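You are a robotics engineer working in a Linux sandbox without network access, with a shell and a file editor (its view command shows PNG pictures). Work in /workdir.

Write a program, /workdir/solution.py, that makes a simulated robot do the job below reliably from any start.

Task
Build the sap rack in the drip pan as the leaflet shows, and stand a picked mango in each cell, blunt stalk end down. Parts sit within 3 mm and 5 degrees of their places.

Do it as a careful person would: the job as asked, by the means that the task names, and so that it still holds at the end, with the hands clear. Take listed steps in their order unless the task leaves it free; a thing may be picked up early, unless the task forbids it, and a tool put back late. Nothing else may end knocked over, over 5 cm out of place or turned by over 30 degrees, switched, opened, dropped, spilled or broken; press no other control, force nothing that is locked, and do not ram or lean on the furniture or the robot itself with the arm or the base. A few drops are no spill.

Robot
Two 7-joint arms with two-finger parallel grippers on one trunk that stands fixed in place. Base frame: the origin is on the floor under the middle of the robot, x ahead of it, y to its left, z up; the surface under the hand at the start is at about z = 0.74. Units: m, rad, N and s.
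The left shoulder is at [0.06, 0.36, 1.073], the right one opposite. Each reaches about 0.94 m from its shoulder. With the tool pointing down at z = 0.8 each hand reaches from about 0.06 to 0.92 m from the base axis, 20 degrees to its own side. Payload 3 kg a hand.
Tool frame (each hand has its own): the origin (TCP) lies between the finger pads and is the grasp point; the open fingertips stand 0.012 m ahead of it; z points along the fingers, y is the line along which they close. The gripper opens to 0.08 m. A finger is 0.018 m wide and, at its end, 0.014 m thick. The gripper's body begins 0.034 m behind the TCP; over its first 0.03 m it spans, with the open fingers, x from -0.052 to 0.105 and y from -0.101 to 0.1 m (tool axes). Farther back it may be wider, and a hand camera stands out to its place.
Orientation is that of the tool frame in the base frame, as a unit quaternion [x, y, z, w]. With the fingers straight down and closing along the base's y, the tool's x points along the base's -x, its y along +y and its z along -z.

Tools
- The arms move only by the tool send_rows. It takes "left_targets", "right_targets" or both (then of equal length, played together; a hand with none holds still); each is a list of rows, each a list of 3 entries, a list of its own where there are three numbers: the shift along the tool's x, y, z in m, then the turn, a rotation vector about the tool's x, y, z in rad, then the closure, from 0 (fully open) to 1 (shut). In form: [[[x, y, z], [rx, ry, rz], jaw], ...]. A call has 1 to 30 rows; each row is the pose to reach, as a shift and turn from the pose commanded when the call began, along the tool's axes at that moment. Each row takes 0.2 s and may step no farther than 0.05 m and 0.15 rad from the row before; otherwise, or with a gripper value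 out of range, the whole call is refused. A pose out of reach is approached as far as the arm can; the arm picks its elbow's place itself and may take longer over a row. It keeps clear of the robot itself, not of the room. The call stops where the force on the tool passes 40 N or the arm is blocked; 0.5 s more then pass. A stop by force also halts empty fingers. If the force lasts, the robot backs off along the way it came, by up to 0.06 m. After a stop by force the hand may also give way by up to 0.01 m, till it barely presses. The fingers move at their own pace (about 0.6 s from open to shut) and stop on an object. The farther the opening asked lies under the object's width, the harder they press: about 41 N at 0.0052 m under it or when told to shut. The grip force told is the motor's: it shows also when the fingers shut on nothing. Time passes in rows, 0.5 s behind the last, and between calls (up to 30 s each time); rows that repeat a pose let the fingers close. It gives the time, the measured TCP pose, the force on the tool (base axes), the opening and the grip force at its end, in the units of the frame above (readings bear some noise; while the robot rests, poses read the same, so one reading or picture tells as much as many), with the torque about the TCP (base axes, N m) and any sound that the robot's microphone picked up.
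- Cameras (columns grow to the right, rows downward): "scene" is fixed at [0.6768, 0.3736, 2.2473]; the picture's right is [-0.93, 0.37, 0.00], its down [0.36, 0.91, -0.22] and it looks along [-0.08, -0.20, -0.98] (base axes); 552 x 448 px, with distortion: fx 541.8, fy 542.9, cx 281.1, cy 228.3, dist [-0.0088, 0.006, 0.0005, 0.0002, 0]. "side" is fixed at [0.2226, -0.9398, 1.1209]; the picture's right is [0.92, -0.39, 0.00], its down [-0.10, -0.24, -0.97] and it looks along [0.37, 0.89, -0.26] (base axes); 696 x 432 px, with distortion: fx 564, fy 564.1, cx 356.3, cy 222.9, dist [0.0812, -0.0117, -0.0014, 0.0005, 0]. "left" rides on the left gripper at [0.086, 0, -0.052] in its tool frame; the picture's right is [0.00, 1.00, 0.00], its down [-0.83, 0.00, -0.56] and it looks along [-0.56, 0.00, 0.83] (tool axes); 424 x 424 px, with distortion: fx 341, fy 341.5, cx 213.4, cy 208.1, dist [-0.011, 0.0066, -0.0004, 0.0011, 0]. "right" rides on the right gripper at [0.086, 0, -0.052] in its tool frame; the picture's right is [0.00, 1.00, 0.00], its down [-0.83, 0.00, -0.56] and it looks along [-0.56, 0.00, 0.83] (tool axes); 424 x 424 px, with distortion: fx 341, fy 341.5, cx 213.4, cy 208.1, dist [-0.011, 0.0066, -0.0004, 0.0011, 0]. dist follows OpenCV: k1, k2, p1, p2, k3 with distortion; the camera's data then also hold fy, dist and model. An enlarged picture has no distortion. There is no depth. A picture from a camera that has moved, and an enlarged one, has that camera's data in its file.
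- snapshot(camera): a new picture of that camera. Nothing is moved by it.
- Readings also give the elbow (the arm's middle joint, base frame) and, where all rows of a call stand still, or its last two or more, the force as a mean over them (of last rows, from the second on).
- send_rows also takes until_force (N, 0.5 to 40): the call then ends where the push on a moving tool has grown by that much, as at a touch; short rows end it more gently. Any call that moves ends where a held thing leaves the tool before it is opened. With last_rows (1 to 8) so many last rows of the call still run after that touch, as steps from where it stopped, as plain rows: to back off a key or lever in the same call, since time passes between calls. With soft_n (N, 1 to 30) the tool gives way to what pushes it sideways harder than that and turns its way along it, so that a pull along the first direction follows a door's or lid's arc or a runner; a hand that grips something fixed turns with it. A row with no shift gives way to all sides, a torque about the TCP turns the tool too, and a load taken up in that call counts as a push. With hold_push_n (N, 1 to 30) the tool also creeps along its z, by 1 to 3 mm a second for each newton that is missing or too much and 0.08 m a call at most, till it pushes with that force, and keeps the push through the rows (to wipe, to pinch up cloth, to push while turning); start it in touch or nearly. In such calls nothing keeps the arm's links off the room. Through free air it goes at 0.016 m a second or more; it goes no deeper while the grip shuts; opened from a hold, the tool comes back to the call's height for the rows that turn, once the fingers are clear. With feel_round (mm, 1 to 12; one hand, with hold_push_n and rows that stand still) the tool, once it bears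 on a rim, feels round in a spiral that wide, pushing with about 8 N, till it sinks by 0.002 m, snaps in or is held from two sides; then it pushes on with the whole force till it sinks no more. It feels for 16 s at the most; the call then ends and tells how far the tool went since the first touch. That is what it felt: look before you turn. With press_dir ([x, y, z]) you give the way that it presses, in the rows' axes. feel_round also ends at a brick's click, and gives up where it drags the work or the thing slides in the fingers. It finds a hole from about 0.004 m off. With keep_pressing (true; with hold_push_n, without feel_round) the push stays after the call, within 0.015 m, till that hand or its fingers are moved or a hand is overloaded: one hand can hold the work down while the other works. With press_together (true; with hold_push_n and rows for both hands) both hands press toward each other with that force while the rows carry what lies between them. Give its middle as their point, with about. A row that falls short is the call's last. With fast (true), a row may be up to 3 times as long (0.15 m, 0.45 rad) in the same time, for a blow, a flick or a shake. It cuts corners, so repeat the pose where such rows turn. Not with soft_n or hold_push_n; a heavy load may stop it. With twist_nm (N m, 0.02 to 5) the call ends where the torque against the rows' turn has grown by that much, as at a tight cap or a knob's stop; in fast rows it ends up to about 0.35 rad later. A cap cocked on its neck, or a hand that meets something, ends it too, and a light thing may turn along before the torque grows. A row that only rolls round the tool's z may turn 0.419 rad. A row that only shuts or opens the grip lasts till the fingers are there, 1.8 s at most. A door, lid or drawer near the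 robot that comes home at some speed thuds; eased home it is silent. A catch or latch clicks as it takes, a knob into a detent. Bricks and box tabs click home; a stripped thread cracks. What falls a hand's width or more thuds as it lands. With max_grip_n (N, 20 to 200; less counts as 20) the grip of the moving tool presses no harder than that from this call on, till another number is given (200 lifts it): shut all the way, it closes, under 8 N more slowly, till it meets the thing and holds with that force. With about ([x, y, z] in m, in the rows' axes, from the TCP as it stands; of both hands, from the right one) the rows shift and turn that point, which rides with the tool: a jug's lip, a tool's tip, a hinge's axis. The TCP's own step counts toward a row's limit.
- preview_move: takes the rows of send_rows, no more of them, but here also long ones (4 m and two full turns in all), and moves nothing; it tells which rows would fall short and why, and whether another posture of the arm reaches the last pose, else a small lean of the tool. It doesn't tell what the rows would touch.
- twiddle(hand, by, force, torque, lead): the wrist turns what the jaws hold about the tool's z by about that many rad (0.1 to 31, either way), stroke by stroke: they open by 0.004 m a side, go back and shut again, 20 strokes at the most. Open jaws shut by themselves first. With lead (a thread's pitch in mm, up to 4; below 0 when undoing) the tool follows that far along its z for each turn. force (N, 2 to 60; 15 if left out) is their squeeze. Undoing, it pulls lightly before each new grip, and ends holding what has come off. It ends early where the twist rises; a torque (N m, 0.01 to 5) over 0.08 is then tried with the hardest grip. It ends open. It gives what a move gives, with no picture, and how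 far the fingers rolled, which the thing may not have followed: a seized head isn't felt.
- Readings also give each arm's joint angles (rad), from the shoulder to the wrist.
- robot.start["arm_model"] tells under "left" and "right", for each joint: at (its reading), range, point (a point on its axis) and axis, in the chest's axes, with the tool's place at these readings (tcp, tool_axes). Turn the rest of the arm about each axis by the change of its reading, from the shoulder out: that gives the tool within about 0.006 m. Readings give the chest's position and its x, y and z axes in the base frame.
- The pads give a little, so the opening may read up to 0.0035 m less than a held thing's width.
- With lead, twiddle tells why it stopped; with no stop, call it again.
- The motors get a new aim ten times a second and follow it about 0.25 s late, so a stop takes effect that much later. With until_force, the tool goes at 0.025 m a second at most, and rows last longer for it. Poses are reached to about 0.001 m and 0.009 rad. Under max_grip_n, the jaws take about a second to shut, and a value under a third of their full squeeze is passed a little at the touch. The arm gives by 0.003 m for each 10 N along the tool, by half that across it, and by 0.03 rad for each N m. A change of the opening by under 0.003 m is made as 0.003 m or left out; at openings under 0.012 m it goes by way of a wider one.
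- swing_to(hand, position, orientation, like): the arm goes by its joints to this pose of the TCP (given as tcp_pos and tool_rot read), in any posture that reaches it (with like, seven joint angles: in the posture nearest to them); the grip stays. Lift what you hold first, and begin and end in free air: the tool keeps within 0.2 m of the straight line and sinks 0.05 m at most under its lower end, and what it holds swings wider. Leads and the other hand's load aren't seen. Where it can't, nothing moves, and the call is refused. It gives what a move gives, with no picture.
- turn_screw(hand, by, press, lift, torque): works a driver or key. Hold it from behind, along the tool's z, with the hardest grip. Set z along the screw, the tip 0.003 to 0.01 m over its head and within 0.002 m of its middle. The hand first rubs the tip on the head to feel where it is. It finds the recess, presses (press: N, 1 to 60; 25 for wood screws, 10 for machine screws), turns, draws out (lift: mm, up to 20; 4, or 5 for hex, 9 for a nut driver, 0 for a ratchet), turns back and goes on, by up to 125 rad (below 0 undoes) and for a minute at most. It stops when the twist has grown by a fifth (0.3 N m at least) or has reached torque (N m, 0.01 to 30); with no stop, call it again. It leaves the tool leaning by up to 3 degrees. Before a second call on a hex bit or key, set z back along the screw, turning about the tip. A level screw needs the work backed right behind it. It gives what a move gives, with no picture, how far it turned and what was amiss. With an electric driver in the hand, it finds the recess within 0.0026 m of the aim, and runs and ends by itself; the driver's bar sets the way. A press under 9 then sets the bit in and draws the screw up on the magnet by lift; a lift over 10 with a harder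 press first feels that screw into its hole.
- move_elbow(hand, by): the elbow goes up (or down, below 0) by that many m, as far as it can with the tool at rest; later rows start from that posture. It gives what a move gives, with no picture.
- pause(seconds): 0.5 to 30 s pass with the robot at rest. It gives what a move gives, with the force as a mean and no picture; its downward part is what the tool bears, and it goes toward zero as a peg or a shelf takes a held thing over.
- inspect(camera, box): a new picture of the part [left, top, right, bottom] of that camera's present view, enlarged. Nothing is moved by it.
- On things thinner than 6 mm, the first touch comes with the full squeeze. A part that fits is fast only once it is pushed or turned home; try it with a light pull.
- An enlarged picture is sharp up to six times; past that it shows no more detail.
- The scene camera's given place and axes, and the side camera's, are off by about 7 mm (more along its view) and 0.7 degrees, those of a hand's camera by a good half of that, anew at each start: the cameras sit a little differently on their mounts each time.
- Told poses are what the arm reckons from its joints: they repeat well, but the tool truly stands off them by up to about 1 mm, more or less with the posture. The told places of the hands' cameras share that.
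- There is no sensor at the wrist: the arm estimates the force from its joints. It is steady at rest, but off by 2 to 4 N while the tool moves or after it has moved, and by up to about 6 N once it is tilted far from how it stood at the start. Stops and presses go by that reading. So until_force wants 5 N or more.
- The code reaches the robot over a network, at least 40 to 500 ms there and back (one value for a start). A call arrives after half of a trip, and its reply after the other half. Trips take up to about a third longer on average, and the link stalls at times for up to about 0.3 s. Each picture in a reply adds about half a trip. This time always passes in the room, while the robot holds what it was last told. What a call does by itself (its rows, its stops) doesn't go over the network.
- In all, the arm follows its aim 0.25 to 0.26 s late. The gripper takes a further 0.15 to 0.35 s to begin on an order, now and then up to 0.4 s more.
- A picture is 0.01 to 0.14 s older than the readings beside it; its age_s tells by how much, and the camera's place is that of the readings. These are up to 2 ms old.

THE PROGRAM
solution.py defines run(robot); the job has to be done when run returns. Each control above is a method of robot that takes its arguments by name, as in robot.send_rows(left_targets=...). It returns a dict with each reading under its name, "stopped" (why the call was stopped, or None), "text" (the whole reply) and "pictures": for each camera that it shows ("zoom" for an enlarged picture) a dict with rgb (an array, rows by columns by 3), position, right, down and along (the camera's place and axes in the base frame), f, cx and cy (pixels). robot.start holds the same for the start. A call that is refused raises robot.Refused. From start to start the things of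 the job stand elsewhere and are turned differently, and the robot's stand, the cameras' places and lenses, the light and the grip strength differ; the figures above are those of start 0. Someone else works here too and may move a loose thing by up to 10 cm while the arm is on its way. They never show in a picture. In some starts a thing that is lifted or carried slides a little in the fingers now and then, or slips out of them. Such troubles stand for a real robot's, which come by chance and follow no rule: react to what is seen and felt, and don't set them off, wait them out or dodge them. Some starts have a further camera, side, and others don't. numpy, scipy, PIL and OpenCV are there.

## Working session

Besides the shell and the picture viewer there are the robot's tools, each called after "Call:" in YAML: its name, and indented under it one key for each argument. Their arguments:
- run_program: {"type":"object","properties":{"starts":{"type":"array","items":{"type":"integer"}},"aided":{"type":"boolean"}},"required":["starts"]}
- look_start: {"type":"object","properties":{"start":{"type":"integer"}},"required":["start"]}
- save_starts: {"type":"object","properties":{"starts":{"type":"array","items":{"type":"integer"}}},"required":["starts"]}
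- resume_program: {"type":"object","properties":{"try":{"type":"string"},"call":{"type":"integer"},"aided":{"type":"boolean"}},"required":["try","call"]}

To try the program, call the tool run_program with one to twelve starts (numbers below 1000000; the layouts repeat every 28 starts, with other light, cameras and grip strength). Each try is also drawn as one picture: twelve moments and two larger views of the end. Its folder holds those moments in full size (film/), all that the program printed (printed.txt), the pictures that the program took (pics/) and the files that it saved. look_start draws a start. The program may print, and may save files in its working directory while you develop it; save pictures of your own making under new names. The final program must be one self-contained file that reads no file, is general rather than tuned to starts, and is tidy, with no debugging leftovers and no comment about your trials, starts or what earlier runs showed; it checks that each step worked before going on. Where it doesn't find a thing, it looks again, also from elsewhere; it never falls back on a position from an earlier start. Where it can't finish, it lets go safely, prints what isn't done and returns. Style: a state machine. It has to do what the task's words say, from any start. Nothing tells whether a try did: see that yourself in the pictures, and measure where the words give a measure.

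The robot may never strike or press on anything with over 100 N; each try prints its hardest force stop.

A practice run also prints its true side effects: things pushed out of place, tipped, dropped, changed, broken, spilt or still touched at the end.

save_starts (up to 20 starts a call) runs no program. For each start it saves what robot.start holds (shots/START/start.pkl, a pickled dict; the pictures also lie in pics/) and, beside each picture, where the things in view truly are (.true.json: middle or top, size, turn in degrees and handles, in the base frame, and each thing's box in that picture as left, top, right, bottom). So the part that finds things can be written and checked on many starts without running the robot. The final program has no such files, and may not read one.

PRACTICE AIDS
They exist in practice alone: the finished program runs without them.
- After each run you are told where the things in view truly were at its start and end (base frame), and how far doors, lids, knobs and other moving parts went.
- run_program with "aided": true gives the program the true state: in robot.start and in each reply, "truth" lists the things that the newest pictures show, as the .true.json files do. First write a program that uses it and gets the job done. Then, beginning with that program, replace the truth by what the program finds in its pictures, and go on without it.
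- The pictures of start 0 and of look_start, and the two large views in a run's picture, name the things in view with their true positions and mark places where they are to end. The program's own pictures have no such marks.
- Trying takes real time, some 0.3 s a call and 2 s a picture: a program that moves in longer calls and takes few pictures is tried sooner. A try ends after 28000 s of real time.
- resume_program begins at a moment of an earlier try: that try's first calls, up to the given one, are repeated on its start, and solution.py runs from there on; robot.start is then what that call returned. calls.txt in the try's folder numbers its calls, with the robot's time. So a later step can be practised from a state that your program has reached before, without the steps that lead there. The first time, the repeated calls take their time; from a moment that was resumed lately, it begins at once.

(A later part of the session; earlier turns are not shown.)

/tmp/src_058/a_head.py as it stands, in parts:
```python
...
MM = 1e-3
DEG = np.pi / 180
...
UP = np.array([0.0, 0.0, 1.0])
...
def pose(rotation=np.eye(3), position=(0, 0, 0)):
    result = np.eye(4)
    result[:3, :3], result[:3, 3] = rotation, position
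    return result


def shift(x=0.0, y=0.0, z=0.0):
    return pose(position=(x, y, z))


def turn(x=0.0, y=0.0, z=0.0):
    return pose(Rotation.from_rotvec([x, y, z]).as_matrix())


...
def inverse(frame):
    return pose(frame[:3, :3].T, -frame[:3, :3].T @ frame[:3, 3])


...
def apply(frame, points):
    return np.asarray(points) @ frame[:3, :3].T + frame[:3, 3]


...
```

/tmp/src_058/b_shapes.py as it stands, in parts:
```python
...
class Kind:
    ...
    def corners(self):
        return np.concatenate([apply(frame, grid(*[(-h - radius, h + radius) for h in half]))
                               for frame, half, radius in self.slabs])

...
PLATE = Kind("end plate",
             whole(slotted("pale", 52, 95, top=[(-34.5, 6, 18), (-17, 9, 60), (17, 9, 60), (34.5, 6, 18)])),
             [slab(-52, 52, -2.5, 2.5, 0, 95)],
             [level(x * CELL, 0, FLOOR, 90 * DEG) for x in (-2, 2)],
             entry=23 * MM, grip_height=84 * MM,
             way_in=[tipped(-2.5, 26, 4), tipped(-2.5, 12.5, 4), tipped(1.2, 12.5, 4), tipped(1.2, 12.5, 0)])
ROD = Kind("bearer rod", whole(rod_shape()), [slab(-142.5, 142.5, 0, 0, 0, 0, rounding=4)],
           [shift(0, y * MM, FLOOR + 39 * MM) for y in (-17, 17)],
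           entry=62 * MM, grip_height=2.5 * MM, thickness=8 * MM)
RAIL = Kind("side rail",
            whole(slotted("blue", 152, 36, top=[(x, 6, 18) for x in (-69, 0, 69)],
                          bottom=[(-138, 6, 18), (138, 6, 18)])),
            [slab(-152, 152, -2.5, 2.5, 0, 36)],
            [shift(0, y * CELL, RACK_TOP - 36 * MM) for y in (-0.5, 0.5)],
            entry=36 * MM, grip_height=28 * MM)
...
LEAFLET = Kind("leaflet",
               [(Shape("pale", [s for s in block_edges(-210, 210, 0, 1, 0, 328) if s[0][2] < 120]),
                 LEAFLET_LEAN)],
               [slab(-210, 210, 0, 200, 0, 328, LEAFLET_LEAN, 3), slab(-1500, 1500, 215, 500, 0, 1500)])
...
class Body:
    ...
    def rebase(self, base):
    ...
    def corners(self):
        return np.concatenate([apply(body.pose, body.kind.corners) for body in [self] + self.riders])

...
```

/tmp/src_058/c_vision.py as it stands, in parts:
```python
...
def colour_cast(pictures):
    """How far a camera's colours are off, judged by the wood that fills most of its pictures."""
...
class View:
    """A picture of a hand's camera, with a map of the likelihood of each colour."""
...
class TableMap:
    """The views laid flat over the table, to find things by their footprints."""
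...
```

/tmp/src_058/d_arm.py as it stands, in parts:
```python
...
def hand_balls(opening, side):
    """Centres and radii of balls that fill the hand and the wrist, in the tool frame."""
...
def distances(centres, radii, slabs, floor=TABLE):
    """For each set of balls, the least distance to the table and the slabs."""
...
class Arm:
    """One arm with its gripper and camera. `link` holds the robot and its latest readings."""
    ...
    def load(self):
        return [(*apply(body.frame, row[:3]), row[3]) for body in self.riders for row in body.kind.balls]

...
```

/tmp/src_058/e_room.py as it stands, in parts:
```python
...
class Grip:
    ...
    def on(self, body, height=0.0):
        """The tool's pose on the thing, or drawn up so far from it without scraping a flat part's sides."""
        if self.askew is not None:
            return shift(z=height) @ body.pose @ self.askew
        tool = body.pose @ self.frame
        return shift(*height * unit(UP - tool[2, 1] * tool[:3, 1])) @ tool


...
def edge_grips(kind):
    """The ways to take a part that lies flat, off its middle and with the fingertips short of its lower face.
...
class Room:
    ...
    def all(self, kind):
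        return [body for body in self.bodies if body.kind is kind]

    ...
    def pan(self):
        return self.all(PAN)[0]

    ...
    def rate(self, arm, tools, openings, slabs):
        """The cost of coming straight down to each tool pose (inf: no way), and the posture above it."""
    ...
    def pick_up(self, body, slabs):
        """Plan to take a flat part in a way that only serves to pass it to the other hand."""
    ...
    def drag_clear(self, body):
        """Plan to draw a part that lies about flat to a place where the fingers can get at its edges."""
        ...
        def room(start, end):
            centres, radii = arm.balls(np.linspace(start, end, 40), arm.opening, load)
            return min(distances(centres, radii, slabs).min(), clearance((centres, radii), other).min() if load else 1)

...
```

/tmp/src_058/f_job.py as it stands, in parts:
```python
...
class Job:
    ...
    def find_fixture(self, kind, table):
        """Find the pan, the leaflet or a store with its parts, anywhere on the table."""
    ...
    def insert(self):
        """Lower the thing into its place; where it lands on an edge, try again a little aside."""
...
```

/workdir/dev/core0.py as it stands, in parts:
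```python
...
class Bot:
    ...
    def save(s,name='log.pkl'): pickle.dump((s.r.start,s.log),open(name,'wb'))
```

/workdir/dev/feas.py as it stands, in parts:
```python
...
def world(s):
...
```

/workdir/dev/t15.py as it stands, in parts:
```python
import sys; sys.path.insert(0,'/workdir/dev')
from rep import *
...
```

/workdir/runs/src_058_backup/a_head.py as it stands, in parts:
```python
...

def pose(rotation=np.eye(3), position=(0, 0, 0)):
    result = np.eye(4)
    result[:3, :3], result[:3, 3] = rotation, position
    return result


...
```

```bash
cd /workdir; python3 - <<'EOF'
from PIL import Image, ImageDraw
import glob,os
d='runs/059_start218/'
calls=[int(l.split()[0]) for l in open(d+'calls.txt') if 'inspect' in l]
pics=sorted(glob.glob(d+'pics/*_zoom.png'),key=lambda f:int(f.split('/')[-1].split('_')[0]))
print(len(calls),len(pics)); P=dict(zip(calls,pics))
ims=[]
for n in (258,304,306,347,349,390,392,434):
    im=Image.open(P[n]).convert('RGB').resize((330,330)); ImageDraw.Draw(im).text((4,4),str(n),fill=(255,0,0)); ims.append(im)
M=Image.new('RGB',(330*4,330*2))
for i,im in enumerate(ims): M.paste(im,(330*(i%4),330*(i//4)))
M.save('/tmp/m218.png')
EOF
```

```text
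206 206
```

View /tmp/m218.png

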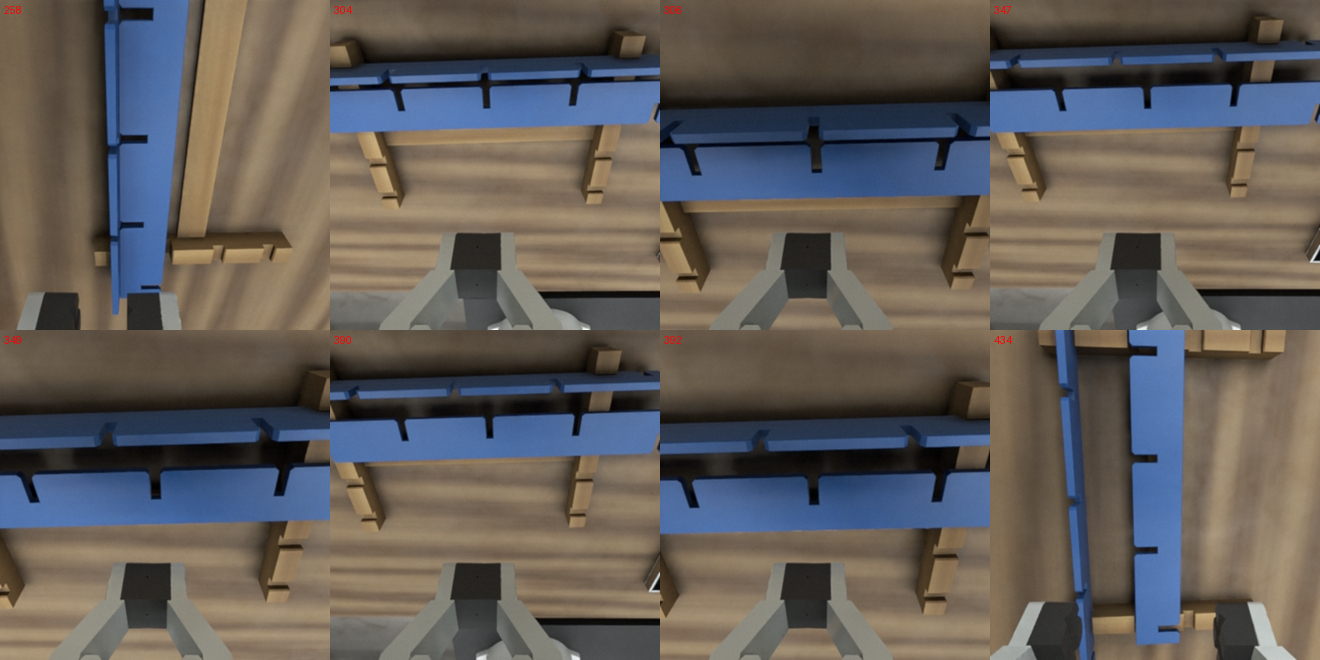

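```bash
cd /workdir; cp solution.py /tmp/final_v3.py; cp solution.py runs/final_v3.py
cat > solution.py <<'EOF'
def run(robot):
    s = robot.start
    print(s.get("stopped"), s["left_tcp_pos"], s["left_force"], s["right_tcp_pos"], s["right_force"])
EOF
```

```text
(no output)
```

Call:
resume_program:
  try: "059_start218"
  call: 309

```text
start 218: the program ran to its end; ended at 504 s after 0 calls; force stops 2, the hardest at 40 N; side effects: sap rail is still touched; picture: runs/060_start218/film.png
truly, at the start (base frame, m): drip pan middle [0.437, 0.149, 0.753], turned 179.0 degrees; end plate middle [0.523, -0.188, 0.795], turned 8.0 degrees; end plate middle [0.529, -0.23, 0.795], turned 8.0 degrees; cell divider middle [0.506, -0.063, 0.766], turned 8.0 degrees; cell divider middle [0.512, -0.105, 0.766], turned 8.0 degrees; cell divider middle [0.517, -0.147, 0.766], turned 8.0 degrees; bearer rod middle [0.406, 0.446, 0.761], turned -88.0 degrees; side rail middle [0.49, 0.448, 0.766], turned -88.0 degrees; bearer rod middle [0.448, 0.447, 0.761], turned -88.0 degrees; side rail middle [0.532, 0.449, 0.766], turned -88.0 degrees; picked mango middle [0.715, -0.125, 0.763], turned -2.0 degrees; picked mango middle [0.673, -0.22, 0.763], turned 3.0 degrees; picked mango middle [0.572, -0.353, 0.763], turned 22.0 degrees; picked mango middle [0.718, 0.03, 0.763], turned -83.0 degrees; rail rest middle [0.469, 0.447, 0.751], turned -88.0 degrees; plate stand middle [0.517, -0.147, 0.75], turned -82.0 degrees
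truly, at the end (base frame, m): drip pan middle [0.437, 0.149, 0.753], turned 179.0 degrees; end plate middle [0.299, 0.15, 0.792], turned -91.0 degrees; end plate middle [0.575, 0.148, 0.792], turned 89.0 degrees; cell divider middle [0.506, -0.063, 0.766], turned 8.0 degrees; cell divider middle [0.512, -0.105, 0.766], turned 8.0 degrees; cell divider middle [0.517, -0.147, 0.766], turned 8.0 degrees; bearer rod middle [0.438, 0.165, 0.784], turned 0.0 degrees; side rail middle [0.493, 0.428, 0.764], turned -88.0 degrees; bearer rod middle [0.437, 0.132, 0.784], turned 0.0 degrees; side rail middle [0.535, 0.448, 0.766], turned -88.0 degrees; picked mango middle [0.715, -0.125, 0.763], turned -2.0 degrees; picked mango middle [0.673, -0.22, 0.763], turned 3.0 degrees; picked mango middle [0.572, -0.353, 0.763], turned 22.0 degrees; picked mango middle [0.718, 0.03, 0.763], turned -83.0 degrees; rail rest middle [0.471, 0.446, 0.751], turned -88.0 degrees
stopped in row 9 (left hand): the force on the tool passed its limit at 40 N (the readings are from after the stop); the commanded pose is now the measured one [0.4905, 0.4245, 0.7799] [0.9, 1.0, -0.4] [0.3004, -0.5801, 1.1798] [1.2, 0.3, -2.9]
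```

Call:
resume_program:
  try: "059_start218"
  call: 269

```text
start 218: the program ran to its end; ended at 422 s after 0 calls; force stops 1, the hardest at 40 N; side effects: none; picture: runs/061_start218/film.png
truly, at the start (base frame, m): drip pan middle [0.437, 0.149, 0.753], turned 179.0 degrees; end plate middle [0.523, -0.188, 0.795], turned 8.0 degrees; end plate middle [0.529, -0.23, 0.795], turned 8.0 degrees; cell divider middle [0.506, -0.063, 0.766], turned 8.0 degrees; cell divider middle [0.512, -0.105, 0.766], turned 8.0 degrees; cell divider middle [0.517, -0.147, 0.766], turned 8.0 degrees; bearer rod middle [0.406, 0.446, 0.761], turned -88.0 degrees; side rail middle [0.49, 0.448, 0.766], turned -88.0 degrees; bearer rod middle [0.448, 0.447, 0.761], turned -88.0 degrees; side rail middle [0.532, 0.449, 0.766], turned -88.0 degrees; picked mango middle [0.715, -0.125, 0.763], turned -2.0 degrees; picked mango middle [0.673, -0.22, 0.763], turned 3.0 degrees; picked mango middle [0.572, -0.353, 0.763], turned 22.0 degrees; picked mango middle [0.718, 0.03, 0.763], turned -83.0 degrees; rail rest middle [0.469, 0.447, 0.751], turned -88.0 degrees; plate stand middle [0.517, -0.147, 0.75], turned -82.0 degrees
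truly, at the end (base frame, m): drip pan middle [0.437, 0.149, 0.753], turned 179.0 degrees; end plate middle [0.299, 0.15, 0.792], turned -91.0 degrees; end plate middle [0.575, 0.148, 0.792], turned 89.0 degrees; cell divider middle [0.506, -0.063, 0.766], turned 8.0 degrees; cell divider middle [0.512, -0.105, 0.766], turned 8.0 degrees; cell divider middle [0.517, -0.147, 0.766], turned 8.0 degrees; bearer rod middle [0.438, 0.165, 0.784], turned 0.0 degrees; side rail middle [0.504, 0.449, 0.765], turned -88.0 degrees; bearer rod middle [0.437, 0.132, 0.784], turned 0.0 degrees; side rail middle [0.535, 0.449, 0.766], turned -88.0 degrees; picked mango middle [0.715, -0.125, 0.763], turned -2.0 degrees; picked mango middle [0.673, -0.22, 0.763], turned 3.0 degrees; picked mango middle [0.572, -0.353, 0.763], turned 22.0 degrees; picked mango middle [0.718, 0.03, 0.763], turned -83.0 degrees; rail rest middle [0.472, 0.447, 0.751], turned -88.0 degrees
None [0.5364, 0.4497, 0.9081] [2.5, 1.1, -2.4] [0.3002, -0.5799, 1.1802] [1.0, -0.2, -0.9]
```

Call:
resume_program:
  try: "059_start218"
  call: 398

```text
start 218: the program ran to its end; ended at 680 s after 0 calls; force stops 2, the hardest at 40 N; side effects: none; picture: runs/062_start218/film.png
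truly, at the start (base frame, m): drip pan middle [0.437, 0.149, 0.753], turned 179.0 degrees; end plate middle [0.523, -0.188, 0.795], turned 8.0 degrees; end plate middle [0.529, -0.23, 0.795], turned 8.0 degrees; cell divider middle [0.506, -0.063, 0.766], turned 8.0 degrees; cell divider middle [0.512, -0.105, 0.766], turned 8.0 degrees; cell divider middle [0.517, -0.147, 0.766], turned 8.0 degrees; bearer rod middle [0.406, 0.446, 0.761], turned -88.0 degrees; side rail middle [0.49, 0.448, 0.766], turned -88.0 degrees; bearer rod middle [0.448, 0.447, 0.761], turned -88.0 degrees; side rail middle [0.532, 0.449, 0.766], turned -88.0 degrees; picked mango middle [0.715, -0.125, 0.763], turned -2.0 degrees; picked mango middle [0.673, -0.22, 0.763], turned 3.0 degrees; picked mango middle [0.572, -0.353, 0.763], turned 22.0 degrees; picked mango middle [0.718, 0.03, 0.763], turned -83.0 degrees; rail rest middle [0.469, 0.447, 0.751], turned -88.0 degrees; plate stand middle [0.517, -0.147, 0.75], turned -82.0 degrees
truly, at the end (base frame, m): drip pan middle [0.437, 0.149, 0.753], turned 179.0 degrees; end plate middle [0.299, 0.15, 0.792], turned -91.0 degrees; end plate middle [0.575, 0.148, 0.792], turned 89.0 degrees; cell divider middle [0.506, -0.063, 0.766], turned 8.0 degrees; cell divider middle [0.512, -0.105, 0.766], turned 8.0 degrees; cell divider middle [0.517, -0.147, 0.766], turned 8.0 degrees; bearer rod middle [0.438, 0.165, 0.784], turned 0.0 degrees; side rail middle [0.477, 0.417, 0.765], turned -88.0 degrees; bearer rod middle [0.437, 0.132, 0.784], turned 0.0 degrees; side rail middle [0.534, 0.447, 0.766], turned -88.0 degrees; picked mango middle [0.715, -0.125, 0.763], turned -2.0 degrees; picked mango middle [0.673, -0.22, 0.763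], turned 3.0 degrees; picked mango middle [0.572, -0.353, 0.763], turned 22.0 degrees; picked mango middle [0.718, 0.03, 0.763], turned -83.0 degrees; rail rest middle [0.47, 0.444, 0.751], turned -88.0 degrees
None [0.4709, 0.4124, 0.9098] [0.4, 1.5, -0.4] [0.3003, -0.5801, 1.18] [1.2, 1.4, -3.1]
```

Call:
resume_program:
  try: "059_start218"
  call: 447

```text
start 218: the program ran to its end; ended at 764 s after 0 calls; force stops 0; side effects: sap rail is still touched; picture: runs/063_start218/film.png
truly, at the start (base frame, m): drip pan middle [0.437, 0.149, 0.753], turned 179.0 degrees; end plate middle [0.523, -0.188, 0.795], turned 8.0 degrees; end plate middle [0.529, -0.23, 0.795], turned 8.0 degrees; cell divider middle [0.506, -0.063, 0.766], turned 8.0 degrees; cell divider middle [0.512, -0.105, 0.766], turned 8.0 degrees; cell divider middle [0.517, -0.147, 0.766], turned 8.0 degrees; bearer rod middle [0.406, 0.446, 0.761], turned -88.0 degrees; side rail middle [0.49, 0.448, 0.766], turned -88.0 degrees; bearer rod middle [0.448, 0.447, 0.761], turned -88.0 degrees; side rail middle [0.532, 0.449, 0.766], turned -88.0 degrees; picked mango middle [0.715, -0.125, 0.763], turned -2.0 degrees; picked mango middle [0.673, -0.22, 0.763], turned 3.0 degrees; picked mango middle [0.572, -0.353, 0.763], turned 22.0 degrees; picked mango middle [0.718, 0.03, 0.763], turned -83.0 degrees; rail rest middle [0.469, 0.447, 0.751], turned -88.0 degrees; plate stand middle [0.517, -0.147, 0.75], turned -82.0 degrees
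truly, at the end (base frame, m): drip pan middle [0.437, 0.149, 0.753], turned 179.0 degrees; end plate middle [0.299, 0.15, 0.792], turned -91.0 degrees; end plate middle [0.575, 0.148, 0.792], turned 89.0 degrees; cell divider middle [0.506, -0.063, 0.766], turned 8.0 degrees; cell divider middle [0.512, -0.105, 0.766], turned 8.0 degrees; cell divider middle [0.517, -0.147, 0.766], turned 8.0 degrees; bearer rod middle [0.438, 0.165, 0.784], turned 0.0 degrees; side rail middle [0.477, 0.417, 0.895], turned -88.0 degrees; bearer rod middle [0.437, 0.132, 0.784], turned 0.0 degrees; side rail middle [0.534, 0.447, 0.766], turned -88.0 degrees; picked mango middle [0.715, -0.125, 0.763], turned -2.0 degrees; picked mango middle [0.673, -0.22, 0.763], turned 3.0 degrees; picked mango middle [0.572, -0.353, 0.763], turned 22.0 degrees; picked mango middle [0.718, 0.03, 0.763], turned -83.0 degrees; rail rest middle [0.47, 0.444, 0.751], turned -88.0 degrees
None [0.4752, 0.4654, 0.9079] [0.9, -1.3, -1.1] [0.3004, -0.5801, 1.1798] [0.9, 1.0, -1.7]
```

Call:
resume_program:
  try: "059_start218"
  call: 466

```text
start 218: the program ran to its end; ended at 799 s after 0 calls; force stops 0; side effects: sap rail is still touched; picture: runs/064_start218/film.png
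truly, at the start (base frame, m): drip pan middle [0.437, 0.149, 0.753], turned 179.0 degrees; end plate middle [0.523, -0.188, 0.795], turned 8.0 degrees; end plate middle [0.529, -0.23, 0.795], turned 8.0 degrees; cell divider middle [0.506, -0.063, 0.766], turned 8.0 degrees; cell divider middle [0.512, -0.105, 0.766], turned 8.0 degrees; cell divider middle [0.517, -0.147, 0.766], turned 8.0 degrees; bearer rod middle [0.406, 0.446, 0.761], turned -88.0 degrees; side rail middle [0.49, 0.448, 0.766], turned -88.0 degrees; bearer rod middle [0.448, 0.447, 0.761], turned -88.0 degrees; side rail middle [0.532, 0.449, 0.766], turned -88.0 degrees; picked mango middle [0.715, -0.125, 0.763], turned -2.0 degrees; picked mango middle [0.673, -0.22, 0.763], turned 3.0 degrees; picked mango middle [0.572, -0.353, 0.763], turned 22.0 degrees; picked mango middle [0.718, 0.03, 0.763], turned -83.0 degrees; rail rest middle [0.469, 0.447, 0.751], turned -88.0 degrees; plate stand middle [0.517, -0.147, 0.75], turned -82.0 degrees
truly, at the end (base frame, m): drip pan middle [0.437, 0.149, 0.753], turned 179.0 degrees; end plate middle [0.299, 0.15, 0.792], turned -91.0 degrees; end plate middle [0.575, 0.148, 0.792], turned 89.0 degrees; cell divider middle [0.506, -0.063, 0.766], turned 8.0 degrees; cell divider middle [0.512, -0.105, 0.766], turned 8.0 degrees; cell divider middle [0.517, -0.147, 0.766], turned 8.0 degrees; bearer rod middle [0.438, 0.165, 0.784], turned 0.0 degrees; side rail middle [0.437, 0.114, 0.952], turned 179.0 degrees; bearer rod middle [0.437, 0.132, 0.784], turned 0.0 degrees; side rail middle [0.534, 0.447, 0.766], turned -88.0 degrees; picked mango middle [0.715, -0.125, 0.763], turned -2.0 degrees; picked mango middle [0.673, -0.22, 0.763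], turned 3.0 degrees; picked mango middle [0.572, -0.353, 0.763], turned 22.0 degrees; picked mango middle [0.718, 0.03, 0.763], turned -83.0 degrees; plate stand middle [0.517, -0.147, 0.75], turned -82.0 degrees; rail rest middle [0.47, 0.444, 0.751], turned -88.0 degrees
None [0.3906, 0.4754, 1.0926] [0.6, -0.9, 0.4] [0.4371, 0.1143, 0.962] [0.9, 0.0, -2.0]
```

Call:
resume_program:
  try: "059_start218"
  call: 814

```text
start 218: the program ran to its end; ended at 1324 s after 0 calls; force stops 0; side effects: none; picture: runs/065_start218/film.png
truly, at the start (base frame, m): drip pan middle [0.437, 0.149, 0.753], turned 179.0 degrees; end plate middle [0.523, -0.188, 0.795], turned 8.0 degrees; end plate middle [0.529, -0.23, 0.795], turned 8.0 degrees; cell divider middle [0.506, -0.063, 0.766], turned 8.0 degrees; cell divider middle [0.512, -0.105, 0.766], turned 8.0 degrees; cell divider middle [0.517, -0.147, 0.766], turned 8.0 degrees; bearer rod middle [0.406, 0.446, 0.761], turned -88.0 degrees; side rail middle [0.49, 0.448, 0.766], turned -88.0 degrees; bearer rod middle [0.448, 0.447, 0.761], turned -88.0 degrees; side rail middle [0.532, 0.449, 0.766], turned -88.0 degrees; picked mango middle [0.715, -0.125, 0.763], turned -2.0 degrees; picked mango middle [0.673, -0.22, 0.763], turned 3.0 degrees; picked mango middle [0.572, -0.353, 0.763], turned 22.0 degrees; picked mango middle [0.718, 0.03, 0.763], turned -83.0 degrees; rail rest middle [0.469, 0.447, 0.751], turned -88.0 degrees; plate stand middle [0.517, -0.147, 0.75], turned -82.0 degrees
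truly, at the end (base frame, m): drip pan middle [0.437, 0.149, 0.753], turned 179.0 degrees; end plate middle [0.299, 0.151, 0.792], turned -91.0 degrees; end plate middle [0.575, 0.147, 0.792], turned 89.0 degrees; cell divider middle [0.507, 0.148, 0.822], turned 89.0 degrees; cell divider middle [0.438, 0.149, 0.822], turned 89.0 degrees; cell divider middle [0.368, 0.15, 0.822], turned 89.0 degrees; bearer rod middle [0.439, 0.167, 0.784], turned -1.0 degrees; side rail middle [0.437, 0.114, 0.822], turned 179.0 degrees; bearer rod middle [0.438, 0.131, 0.784], turned -1.0 degrees; side rail middle [0.438, 0.184, 0.821], turned -1.0 degrees; picked mango middle [0.541, 0.151, 0.84], turned 34.0 degrees; picked mango middle [0.466, 0.141, 0.836], turned 48.0 degrees; picked mango middle [0.406, 0.151, 0.84], turned 169.0 degrees; picked mango middle [0.339, 0.149, 0.838], turned 156.0 degrees
None [0.3002, 0.5805, 1.1804] [2.3, 0.7, -0.4] [0.2999, -0.5798, 1.1806] [2.1, 1.0, -2.3]
```

```bash
cd /workdir; cp runs/final_v3.py solution.py; md5sum solution.py runs/059_start218/solution.py
```

```text
95267f6e470d250599bdbf29c6651056  solution.py
95267f6e470d250599bdbf29c6651056  runs/059_start218/solution.py
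```

Call:
run_program:
  starts: [224,225,226,227]

```text
start 224: the program ran to its end; ended at 1090 s after 673 calls; force stops 0; side effects: none; picture: runs/066_start224/film.png
truly, at the start (base frame, m): drip pan middle [0.527, 0.002, 0.753], turned 78.0 degrees; end plate middle [0.5, -0.352, 0.795], turned 35.0 degrees; end plate middle [0.524, -0.386, 0.795], turned 35.0 degrees; cell divider middle [0.428, -0.249, 0.766], turned 35.0 degrees; cell divider middle [0.452, -0.283, 0.766], turned 35.0 degrees; cell divider middle [0.476, -0.318, 0.766], turned 35.0 degrees; bearer rod middle [0.566, 0.362, 0.761], turned -88.0 degrees; side rail middle [0.65, 0.365, 0.766], turned -88.0 degrees; bearer rod middle [0.608, 0.364, 0.761], turned -88.0 degrees; side rail middle [0.692, 0.367, 0.766], turned -88.0 degrees; picked mango middle [0.695, -0.232, 0.763], turned 1.0 degrees; picked mango middle [0.677, -0.324, 0.763], turned -5.0 degrees; picked mango middle [0.732, -0.422, 0.763], turned 17.0 degrees; picked mango middle [0.688, 0.05, 0.763], turned -91.0 degrees; rail rest middle [0.629, 0.364, 0.751], turned -88.0 degrees; plate stand middle [0.476, -0.318, 0.75], turned -55.0 degrees
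truly, at the end (base frame, m): drip pan middle [0.527, 0.002, 0.753], turned 78.0 degrees; end plate middle [0.498, -0.133, 0.792], turned -12.0 degrees; end plate middle [0.555, 0.138, 0.792], turned 168.0 degrees; cell divider middle [0.513, -0.065, 0.822], turned 168.0 degrees; cell divider middle [0.527, 0.003, 0.822], turned 168.0 degrees; cell divider middle [0.541, 0.07, 0.822], turned 168.0 degrees; bearer rod middle [0.544, -0.001, 0.784], turned 78.0 degrees; side rail middle [0.561, -0.005, 0.822], turned 78.0 degrees; bearer rod middle [0.509, 0.006, 0.784], turned 78.0 degrees; side rail middle [0.493, 0.009, 0.821], turned -102.0 degrees; picked mango middle [0.509, -0.103, 0.841], turned 151.0 degrees; picked mango middle [0.537, 0.037, 0.839], turned -84.0 degrees; picked mango middle [0.551, 0.103, 0.84], turned -40.0 degrees; picked mango middle [0.523, -0.033, 0.84], turned -175.0 degrees
grasp: a thing has slipped out of the fingers
The rack is built and the mangoes stand in it.

start 225: the program ran to its end; ended at 1464 s after 704 calls; force stops 0; side effects: none; picture: runs/066_start225/film.png
truly, at the start (base frame, m): drip pan middle [0.602, -0.063, 0.753], turned -98.0 degrees; end plate middle [0.513, -0.416, 0.795], turned -19.0 degrees; end plate middle [0.499, -0.455, 0.795], turned -19.0 degrees; cell divider middle [0.554, -0.297, 0.766], turned -19.0 degrees; cell divider middle [0.54, -0.336, 0.766], turned -19.0 degrees; cell divider middle [0.526, -0.376, 0.766], turned -19.0 degrees; bearer rod middle [0.688, 0.311, 0.761], turned -74.0 degrees; side rail middle [0.769, 0.334, 0.766], turned -74.0 degrees; bearer rod middle [0.728, 0.323, 0.761], turned -74.0 degrees; side rail middle [0.81, 0.345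, 0.766], turned -74.0 degrees; picked mango middle [0.77, -0.259, 0.763], turned 3.0 degrees; picked mango middle [0.711, -0.374, 0.763], turned -5.0 degrees; picked mango middle [0.691, -0.48, 0.763], turned -13.0 degrees; picked mango middle [0.773, -0.113, 0.763], turned -59.0 degrees; plate stand middle [0.526, -0.376, 0.75], turned -109.0 degrees; rail rest middle [0.749, 0.329, 0.751], turned -74.0 degrees
truly, at the end (base frame, m): drip pan middle [0.602, -0.063, 0.753], turned -98.0 degrees; end plate middle [0.621, 0.074, 0.792], turned 172.0 degrees; end plate middle [0.584, -0.2, 0.792], turned -8.0 degrees; cell divider middle [0.499, -0.455, 0.766], turned -20.0 degrees; cell divider middle [0.54, -0.336, 0.766], turned -19.0 degrees; cell divider middle [0.526, -0.376, 0.766], turned -19.0 degrees; bearer rod middle [0.585, -0.062, 0.784], turned -98.0 degrees; side rail middle [0.636, -0.067, 0.821], turned -98.0 degrees; bearer rod middle [0.619, -0.066, 0.784], turned -98.0 degrees; side rail middle [0.706, 0.06, 0.754], turned -85.0 degrees; picked mango middle [0.77, -0.259, 0.763], turned 3.0 degrees; picked mango middle [0.711, -0.374, 0.763], turned -5.0 degrees; picked mango middle [0.691, -0.48, 0.763], turned -13.0 degrees; picked mango middle [0.773, -0.113, 0.763], turned -59.0 degrees
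carry: a thing has slipped out of the fingers
choose: there is no way to bring the next side rail to the rack
choose: there is no way to bring the next side rail to the rack
choose: there is no way to bring the next side rail to the rack
choose: there is no way to bring the next side rail to the rack
choose: there is no way to bring the next side rail to the rack
choose: there is no way to bring the next side rail to the rack
choose: there is no way to bring the next side rail to the rack
choose: there is no way to bring the next side rail to the rack
choose: there is no way to bring the next side rail to the rack
choose: there is no way to bring the next side rail to the rack
choose: there is no way to bring the next side rail to the rack
choose: there is no way to bring the next side rail to the rack
Not seen in place: side rail, cell divider, cell divider, cell divider, mango, mango, mango, mango.

start 226: the program ran to its end; ended at 995 s after 615 calls; force stops 0; side effects: none; picture: runs/066_start226/film.png
truly, at the start (base frame, m): drip pan middle [0.496, 0.1, 0.753], turned -13.0 degrees; end plate middle [0.457, -0.175, 0.795], turned -5.0 degrees; end plate middle [0.453, -0.217, 0.795], turned -5.0 degrees; cell divider middle [0.469, -0.05, 0.766], turned -5.0 degrees; cell divider middle [0.465, -0.091, 0.766], turned -5.0 degrees; cell divider middle [0.461, -0.133, 0.766], turned -5.0 degrees; bearer rod middle [0.596, 0.447, 0.761], turned -105.0 degrees; side rail middle [0.678, 0.425, 0.766], turned -105.0 degrees; bearer rod middle [0.637, 0.436, 0.761], turned -105.0 degrees; side rail middle [0.718, 0.414, 0.766], turned -105.0 degrees; picked mango middle [0.622, -0.168, 0.763], turned -9.0 degrees; picked mango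 middle [0.785, -0.269, 0.763], turned 12.0 degrees; picked mango middle [0.558, -0.324, 0.763], turned 10.0 degrees; picked mango middle [0.74, 0.088, 0.763], turned -86.0 degrees; rail rest middle [0.657, 0.43, 0.751], turned -105.0 degrees; plate stand middle [0.461, -0.133, 0.75], turned -95.0 degrees
truly, at the end (base frame, m): drip pan middle [0.496, 0.1, 0.753], turned -13.0 degrees; end plate middle [0.361, 0.131, 0.792], turned 77.0 degrees; end plate middle [0.63, 0.068, 0.792], turned 77.0 degrees; cell divider middle [0.496, 0.099, 0.821], turned -104.0 degrees; cell divider middle [0.563, 0.083, 0.821], turned 77.0 degrees; cell divider middle [0.429, 0.115, 0.821], turned 77.0 degrees; bearer rod middle [0.493, 0.082, 0.784], turned -13.0 degrees; side rail middle [0.504, 0.133, 0.821], turned -13.0 degrees; bearer rod middle [0.5, 0.116, 0.784], turned -13.0 degrees; side rail middle [0.488, 0.065, 0.821], turned -13.0 degrees; picked mango middle [0.528, 0.093, 0.84], turned 21.0 degrees; picked mango middle [0.389, 0.125, 0.838], turned 1.0 degrees; picked mango middle [0.596, 0.077, 0.84], turned 32.0 degrees; picked mango middle [0.462, 0.11, 0.839], turned 10.0 degrees
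The rack is built and the mangoes stand in it.

start 227: the program ran to its end; ended at 968 s after 570 calls; force stops 0; side effects: none; picture: runs/066_start227/film.png
truly, at the start (base frame, m): drip pan middle [0.449, 0.108, 0.753], turned 149.0 degrees; end plate middle [0.392, -0.259, 0.795], turned -36.0 degrees; end plate middle [0.367, -0.293, 0.795], turned -36.0 degrees; cell divider middle [0.466, -0.158, 0.766], turned -36.0 degrees; cell divider middle [0.441, -0.192, 0.766], turned -36.0 degrees; cell divider middle [0.417, -0.225, 0.766], turned -36.0 degrees; bearer rod middle [0.493, 0.442, 0.761], turned -103.0 degrees; side rail middle [0.576, 0.423, 0.766], turned -103.0 degrees; bearer rod middle [0.534, 0.433, 0.761], turned -103.0 degrees; side rail middle [0.617, 0.414, 0.766], turned -103.0 degrees; picked mango middle [0.712, -0.093, 0.763], turned 20.0 degrees; picked mango middle [0.599, -0.199, 0.763], turned 4.0 degrees; picked mango middle [0.643, -0.36, 0.763], turned 39.0 degrees; picked mango middle [0.713, 0.109, 0.763], turned -99.0 degrees; rail rest middle [0.555, 0.428, 0.751], turned -103.0 degrees; plate stand middle [0.417, -0.225, 0.75], turned -126.0 degrees
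truly, at the end (base frame, m): drip pan middle [0.449, 0.108, 0.753], turned 149.0 degrees; end plate middle [0.331, 0.179, 0.792], turned -121.0 degrees; end plate middle [0.568, 0.037, 0.792], turned 59.0 degrees; cell divider middle [0.39, 0.144, 0.821], turned -121.0 degrees; cell divider middle [0.45, 0.109, 0.822], turned -121.0 degrees; cell divider middle [0.508, 0.073, 0.821], turned -121.0 degrees; bearer rod middle [0.458, 0.124, 0.784], turned -31.0 degrees; side rail middle [0.432, 0.079, 0.821], turned -31.0 degrees; bearer rod middle [0.441, 0.093, 0.784], turned -31.0 degrees; side rail middle [0.467, 0.138, 0.821], turned -31.0 degrees; picked mango middle [0.362, 0.165, 0.84], turned -61.0 degrees; picked mango middle [0.419, 0.13, 0.839], turned -21.0 degrees; picked mango middle [0.475, 0.096, 0.838], turned -29.0 degrees; picked mango middle [0.541, 0.057, 0.839], turned 19.0 degrees
The rack is built and the mangoes stand in it.
```

```bash
cd /workdir
python3 - <<'EOF'
from PIL import Image, ImageDraw
import glob,os
d='runs/066_start225/'
pics=sorted(glob.glob(d+'pics/*_zoom.png'),key=lambda f:int(f.split('/')[-1].split('_')[0]))
film=sorted(glob.glob(d+'film/*.png'))
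ims=[Image.open(film[-1]).convert('RGB').resize((640,400))]+[Image.open(f).convert('RGB').resize((400,400)) for f in pics[-4:-2]]
M=Image.new('RGB',(1440,400)); x=0
for im in ims: M.paste(im,(x,0)); x+=im.size[0]
M.save('/tmp/m225.png'); print([f.split('/')[-1] for f in film])
EOF
```

```text
['00_0s.png', '01_46s.png', '02_107s.png', '03_152s.png', '04_212s.png', '05_332s.png', '06_463s.png', '07_738s.png', '08_867s.png', '09_1037s.png', '10_1301s.png', '11_1464s.png']
```

View /tmp/m225.png

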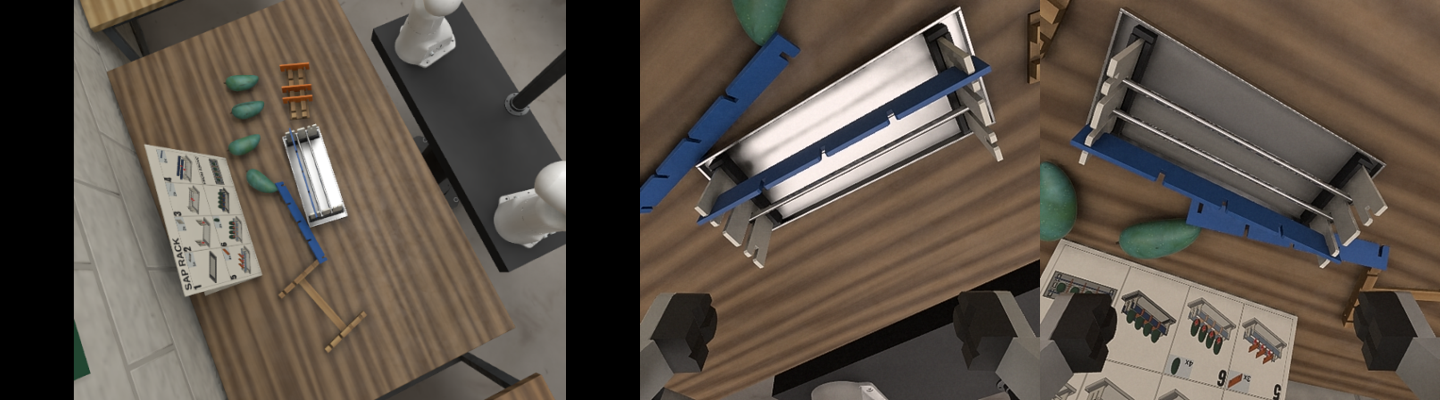

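```bash
cd /workdir; cat dev/feas.py | head -50; cat dev/res.py | head -40; grep -n "def \|^class " src/c_vision.py | head -70
```

```text
# offline planning feasibility from truth
from lib import *
import pickle,json,sys,time
np.set_printoptions(precision=2,suppress=True,linewidth=200)
class R: pass
def world(s):
    r=R(); r.start=pickle.load(open(f'shots/{s}/start.pkl','rb')); job=Job(r)
    th={}
    for cam in('scene','side','left','right'):
        try:
            for t in json.load(open(f'shots/{s}/pics/000_{cam}.true.json'))['things']: th[(t['name'],tuple(t['centre']))]=t
        except FileNotFoundError: pass
    T=list(th.values()); g=lambda n:[t for t in T if t['name']==n]
    t=g('drip pan')[0]; B=job.room.bodies
    B.append(Body(PAN,level(*t['centre'][:2],TABLE,t['yaw']*DEG)))
    for kind,n,first in((STAND,'plate stand','end plate'),(REST,'rail rest','bearer rod')):
        p=g(first)[0]; yaw=p['yaw']*DEG
        if g(n): t=g(n)[0]
        else:
            ps=g(first)+g('cell divider' if kind is STAND else 'side rail'); t=dict(centre=np.mean([q['centre'] for q in ps],0))
        F=level(*t['centre'][:2],TABLE,yaw)
        if apply(inverse(F),p['centre'])[1]>0: F=F@turn(z=np.pi)
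        b=Body(kind,F); b.riders=[Body(k,f,b) for k,f in STORES[kind]]; B+= [b]+b.riders
    for t in g('picked mango'): B.append(Body(MANGO,lying_mango(*t['centre'][:2],t['yaw']*DEG,False)))
    return job,r
if __name__=='__main__':
  for s in map(int,sys.argv[1:]):
    job,r=world(s); out=[]; t0=time.time()
    far=max(b.pose[0,3] for b in job.room.bodies if abs(b.pose[1,3])<0.2)
    job.room.bodies.append(Body(LEAFLET,level(max(far+0.053,0.82),0.03,TABLE,-np.pi/2)))
    job.doubtful=[b for k in LEAFLET_ORDER for b in job.room.loose(k)]
    for _ in range(20):
        try: st=job.choose()
        except Setback as e: out.append(str(e)); break
        if st is not State.APPROACH: break
        p=job.plan; tool=p.goal.pose@p.grip.frame
        out.append(f"{p.body.kind.name.split()[-1][:3]}{str(p.goal.seat)[0]}{p.arm.name[0]}:{p.cost:.0f}")
        p.body.rebase(p.goal.base); p.body.pose=p.goal.resting; p.body.seat=p.goal.seat; job.doubtful=[b for b in job.doubtful if b is not p.body]
    print(s,f'{time.time()-t0:.0f}s',' '.join(out),flush=True)


# ---- practice only: go on from the state before fit RES_FIT of run RES_RUN
_run0 = run
def run(robot):
    st, _ = _pickle.load(open(f'/workdir/runs/{RES_RUN}/log.pkl', 'rb')); F = _pickle.load(open(f'/workdir/runs/{RES_RUN}/fits.pkl', 'rb'))[RES_FIT]
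    now = robot.start; robot.start = {**st, **{k: v for k, v in now.items() if k != 'pictures'}}
    K = {k.name: k for k in LEAFLET_ORDER + FIXTURES}
    init = Job.__init__
    def _init(self, robot):
        init(self, robot); arms = {a.name: a for a in self.arms}
        for a in self.arms: a.mount, a.cast = F['arms'][a.name]
        B = [Body(K[k], f) for k, f, _, _ in F['bodies']]
        for b, (_, _, base, seat) in zip(B, F['bodies']):
            b.seat = seat
            if base is not None: b.base = arms[base] if isinstance(base, str) else B[base]; b.base.riders.append(b)
        self.room.bodies = B; self.calibrated = True
    Job.__init__ = _init
    _run0(robot)
6:def chroma(rgb):
11:def colour_cast(pictures):
20:def lookup(image, pixels):
27:class View:
30:    def __init__(self, picture, arm):
42:    def classify(self):
52:    def changes(self, earlier):
63:    def camera(self):
66:    def place_of(self, body):
70:    def project(self, points):
76:    def holds(self, pixels):
79:    def thin_lines(self):
87:    def unexplained(self, values, bodies):
99:    def screens(self, bodies):
107:    def hidden(self, points, screens):
119:    def edges(self, shape, frame, screens):
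134:    def match(self, shape, frame, screens, reach):
169:def rays_hit(start, way, blocks):
178:class Match:
186:    def slopes(self, frame):
192:def leeway(x, y, z, roll, pitch, yaw):
206:def fit(free, views, scene, reaches=COARSE, calibrate=False):
226:        def add(match, *terms):
265:def find_mount(views):
276:def search(body, places, views, scene):
311:def nearby(body, distance, angle, step):
319:def slid(body, pivot, along, up, angle):
326:def rocked(body):
333:def leaning(body):
340:def best_fit(body, freedom, frames, views, scene):
349:def trace(body, freedom, places, views, scene):
359:class Hunt:
364:    def __init__(self, kind, views, known):
373:    def guesses(self, view, count=3000):
386:    def contrast(self, frames, blur):
402:    def best(self, count=5):
421:class RodHunt(Hunt):
426:    def __init__(self, views, known):
431:    def contrast(self, frames, blur):
444:    def best(self, count=1):
448:class TableMap:
453:    def __init__(self, views):
457:    def layer(self, colour, height):
467:    def find(self, footprint, height, count, yaws, apart=0.04):
492:def island(colour, half_x, half_y, y=0, margin=14, weight=1.0):
```

```bash
cd /workdir; cat > dev/w1.py <<'EOF'
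# offline: the scene of 066_start225 after the rail's fall
import sys; sys.path.insert(0, '/workdir/dev')
from feas import *
import glob
from types import SimpleNamespace as NS
from PIL import Image
def scene225():
    job, r = world(1); room = job.room; pan = room.pan
    for kind, n in ((PLATE, 2), (ROD, 2)):
        for i, b in enumerate(room.all(kind)): b.rebase(pan); b.frame = kind.seats[i]; b.seat = i
    a, b = room.all(RAIL); a.rebase(pan)
    a.seat = int(np.argmax([apply(pan.pose, f[:3, 3])[0] for f in RAIL.seats])); a.frame = RAIL.seats[a.seat]
    b.rebase(None)
    allf = sorted(glob.glob('runs/066_start225/pics/*_zoom.png'), key=lambda f: int(f.split('/')[-1].split('_')[0]))
    def make(files, opening):
        arm = NS(mount=Arm.MOUNT, cast=np.zeros(2), opening=opening, other=NS(pose=shift(0, 0, 5), opening=0.08), MOUNT=Arm.MOUNT)
        pics = []
        for f in files:
            p = json.load(open(f[:-3] + 'json')); p['rgb'] = np.array(Image.open(f).convert('RGB')); pics.append(p)
        arm.cast = colour_cast(pics); views = []
        for p in pics:
            cam = pose(Rotation.from_matrix(np.array([p['right'], p['down'], p['along']]).T).as_matrix(), np.array(p['position']))
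            arm.pose = cam @ inverse(Arm.MOUNT); views.append(View(p, arm))
        return views
    job.views = make(allf[:4], 0.05) + make(allf[4:8], 0.05)
    job.find_fixture(LEAFLET, TableMap(job.views))
    b.frame = shift(0.706, 0.06, 0.754) @ turn(z=95 * DEG) @ turn(y=-4.3 * DEG) @ turn(x=90 * DEG) @ shift(z=-18 * MM)
    return job, b
if __name__ == '__main__':
    job, b = scene225(); room = job.room
    print('leaflet', room.all(LEAFLET)[0].pose[:3, 3], 'rail z', b.corners[:, 2].min(), b.corners[:, 2].max())
    slabs = room.slabs(b)
    print('pick_up', room.pick_up(b, slabs) is not None, 'drag', room.drag_clear(b) is not None)
    arm = job.arms[1]
    for way in edge_grips(RAIL):
        tool = way.on(b, 2.5 * MM)
        if tool[2, 2] > 0: continue
        balls = hand_balls(way.width + way.play, arm.side); c = apply(tool, balls[:, :3])
        d = {o.kind.name: min(distances(c + h * UP, balls[:, 3], o.slabs, floor=-1) for h in (0, .012, .025, .04, .06)) for o in room.bodies if o is not b}
        k = min(d, key=d.get)
        print((tool[:3, 3] / MM).round(), 'camy', round(tool[1, 0], 1), f'table {distances(c, balls[:, 3], []) / MM:.1f}', k, f'{d[k] / MM:.1f}', [room.rate(a, [tool], [way.width + way.play], slabs)[0].round(1)[0] for a in job.arms])
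EOF
python3 dev/w1.py 2>&1 | sed 's/np.float64//g' | tail -40
```

```text
leaflet [ 0.87 -0.04  0.74] rail z 0.7401102706885854 0.7678897293114146
pick_up True drag True
[710.  12. 766.] camy -0.9 table 12.7 side rail -22.8 [(inf), (inf)]
[710.  12. 766.] camy 0.9 table 12.7 side rail -22.8 [(inf), (inf)]
[702. 106. 773.] camy -1.0 table 20.1 drip pan -1.1 [(inf), (inf)]
[702. 106. 773.] camy 1.0 table 20.1 drip pan -1.1 [(inf), (inf)]
[711.   8. 763.] camy -1.0 table 10.8 side rail -18.4 [(inf), (inf)]
[711.   8. 763.] camy 1.0 table 10.8 side rail -18.4 [(inf), (inf)]
[702. 111. 771.] camy -1.0 table 18.6 side rail -1.1 [(inf), (inf)]
[702. 111. 771.] camy 1.0 table 18.6 side rail -1.1 [(inf), (inf)]
[713. -24. 763.] camy -0.9 table 10.0 side rail -17.0 [(inf), (inf)]
[713. -24. 763.] camy 0.9 table 10.0 side rail -17.0 [(inf), (inf)]
[699. 142. 776.] camy -1.0 table 22.8 side rail 28.8 [(inf), (0.5)]
[699. 142. 776.] camy 1.0 table 22.8 drip pan 33.3 [(inf), (0.2)]
[714. -28. 760.] camy -1.0 table 8.1 side rail -19.8 [(inf), (inf)]
[714. -28. 760.] camy 1.0 table 8.1 side rail -19.8 [(inf), (inf)]
[698. 147. 774.] camy -1.0 table 21.3 side rail 28.6 [(inf), (3.4)]
[698. 147. 774.] camy 1.0 table 21.3 side rail 26.9 [(inf), (0.2)]
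[709.  29. 767.] camy -0.9 table 14.0 side rail -18.9 [(inf), (inf)]
[709.  29. 767.] camy 0.9 table 14.0 side rail -18.9 [(inf), (inf)]
[703.  90. 772.] camy -1.0 table 18.8 drip pan -7.2 [(inf), (inf)]
[703.  90. 772.] camy 1.0 table 18.8 drip pan -7.2 [(inf), (inf)]
[709.  24. 764.] camy -1.0 table 12.1 side rail -17.9 [(inf), (inf)]
[709.  24. 764.] camy 1.0 table 12.1 side rail -17.9 [(inf), (inf)]
[703.  94. 770.] camy -1.0 table 17.3 side rail -17.5 [(inf), (inf)]
[703.  94. 770.] camy 1.0 table 17.3 side rail -17.5 [(inf), (inf)]
[715. -46. 761.] camy -0.9 table 8.3 side rail -22.0 [(inf), (inf)]
[715. -46. 761.] camy 0.9 table 8.3 side rail -22.0 [(inf), (inf)]
[697. 164. 777.] camy -1.0 table 24.5 rail rest 25.9 [(inf), (0.5)]
[697. 164. 777.] camy 1.0 table 24.5 rail rest 25.9 [(inf), (0.2)]
[716. -50. 759.] camy -1.0 table 6.5 side rail -17.6 [(inf), (inf)]
[716. -50. 759.] camy 1.0 table 6.5 side rail -17.6 [(inf), (inf)]
[697. 168. 775.] camy -1.0 table 23.0 rail rest 19.9 [(inf), (3.1)]
[697. 168. 775.] camy 1.0 table 23.0 rail rest 19.9 [(inf), (0.2)]
```

Call:
save_starts:
  starts: [225]

```text
shots/225: start.pkl, pics/000_scene.true.json, pics/000_right.true.json, pics/000_left.true.json, pics/000_side.true.json
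```

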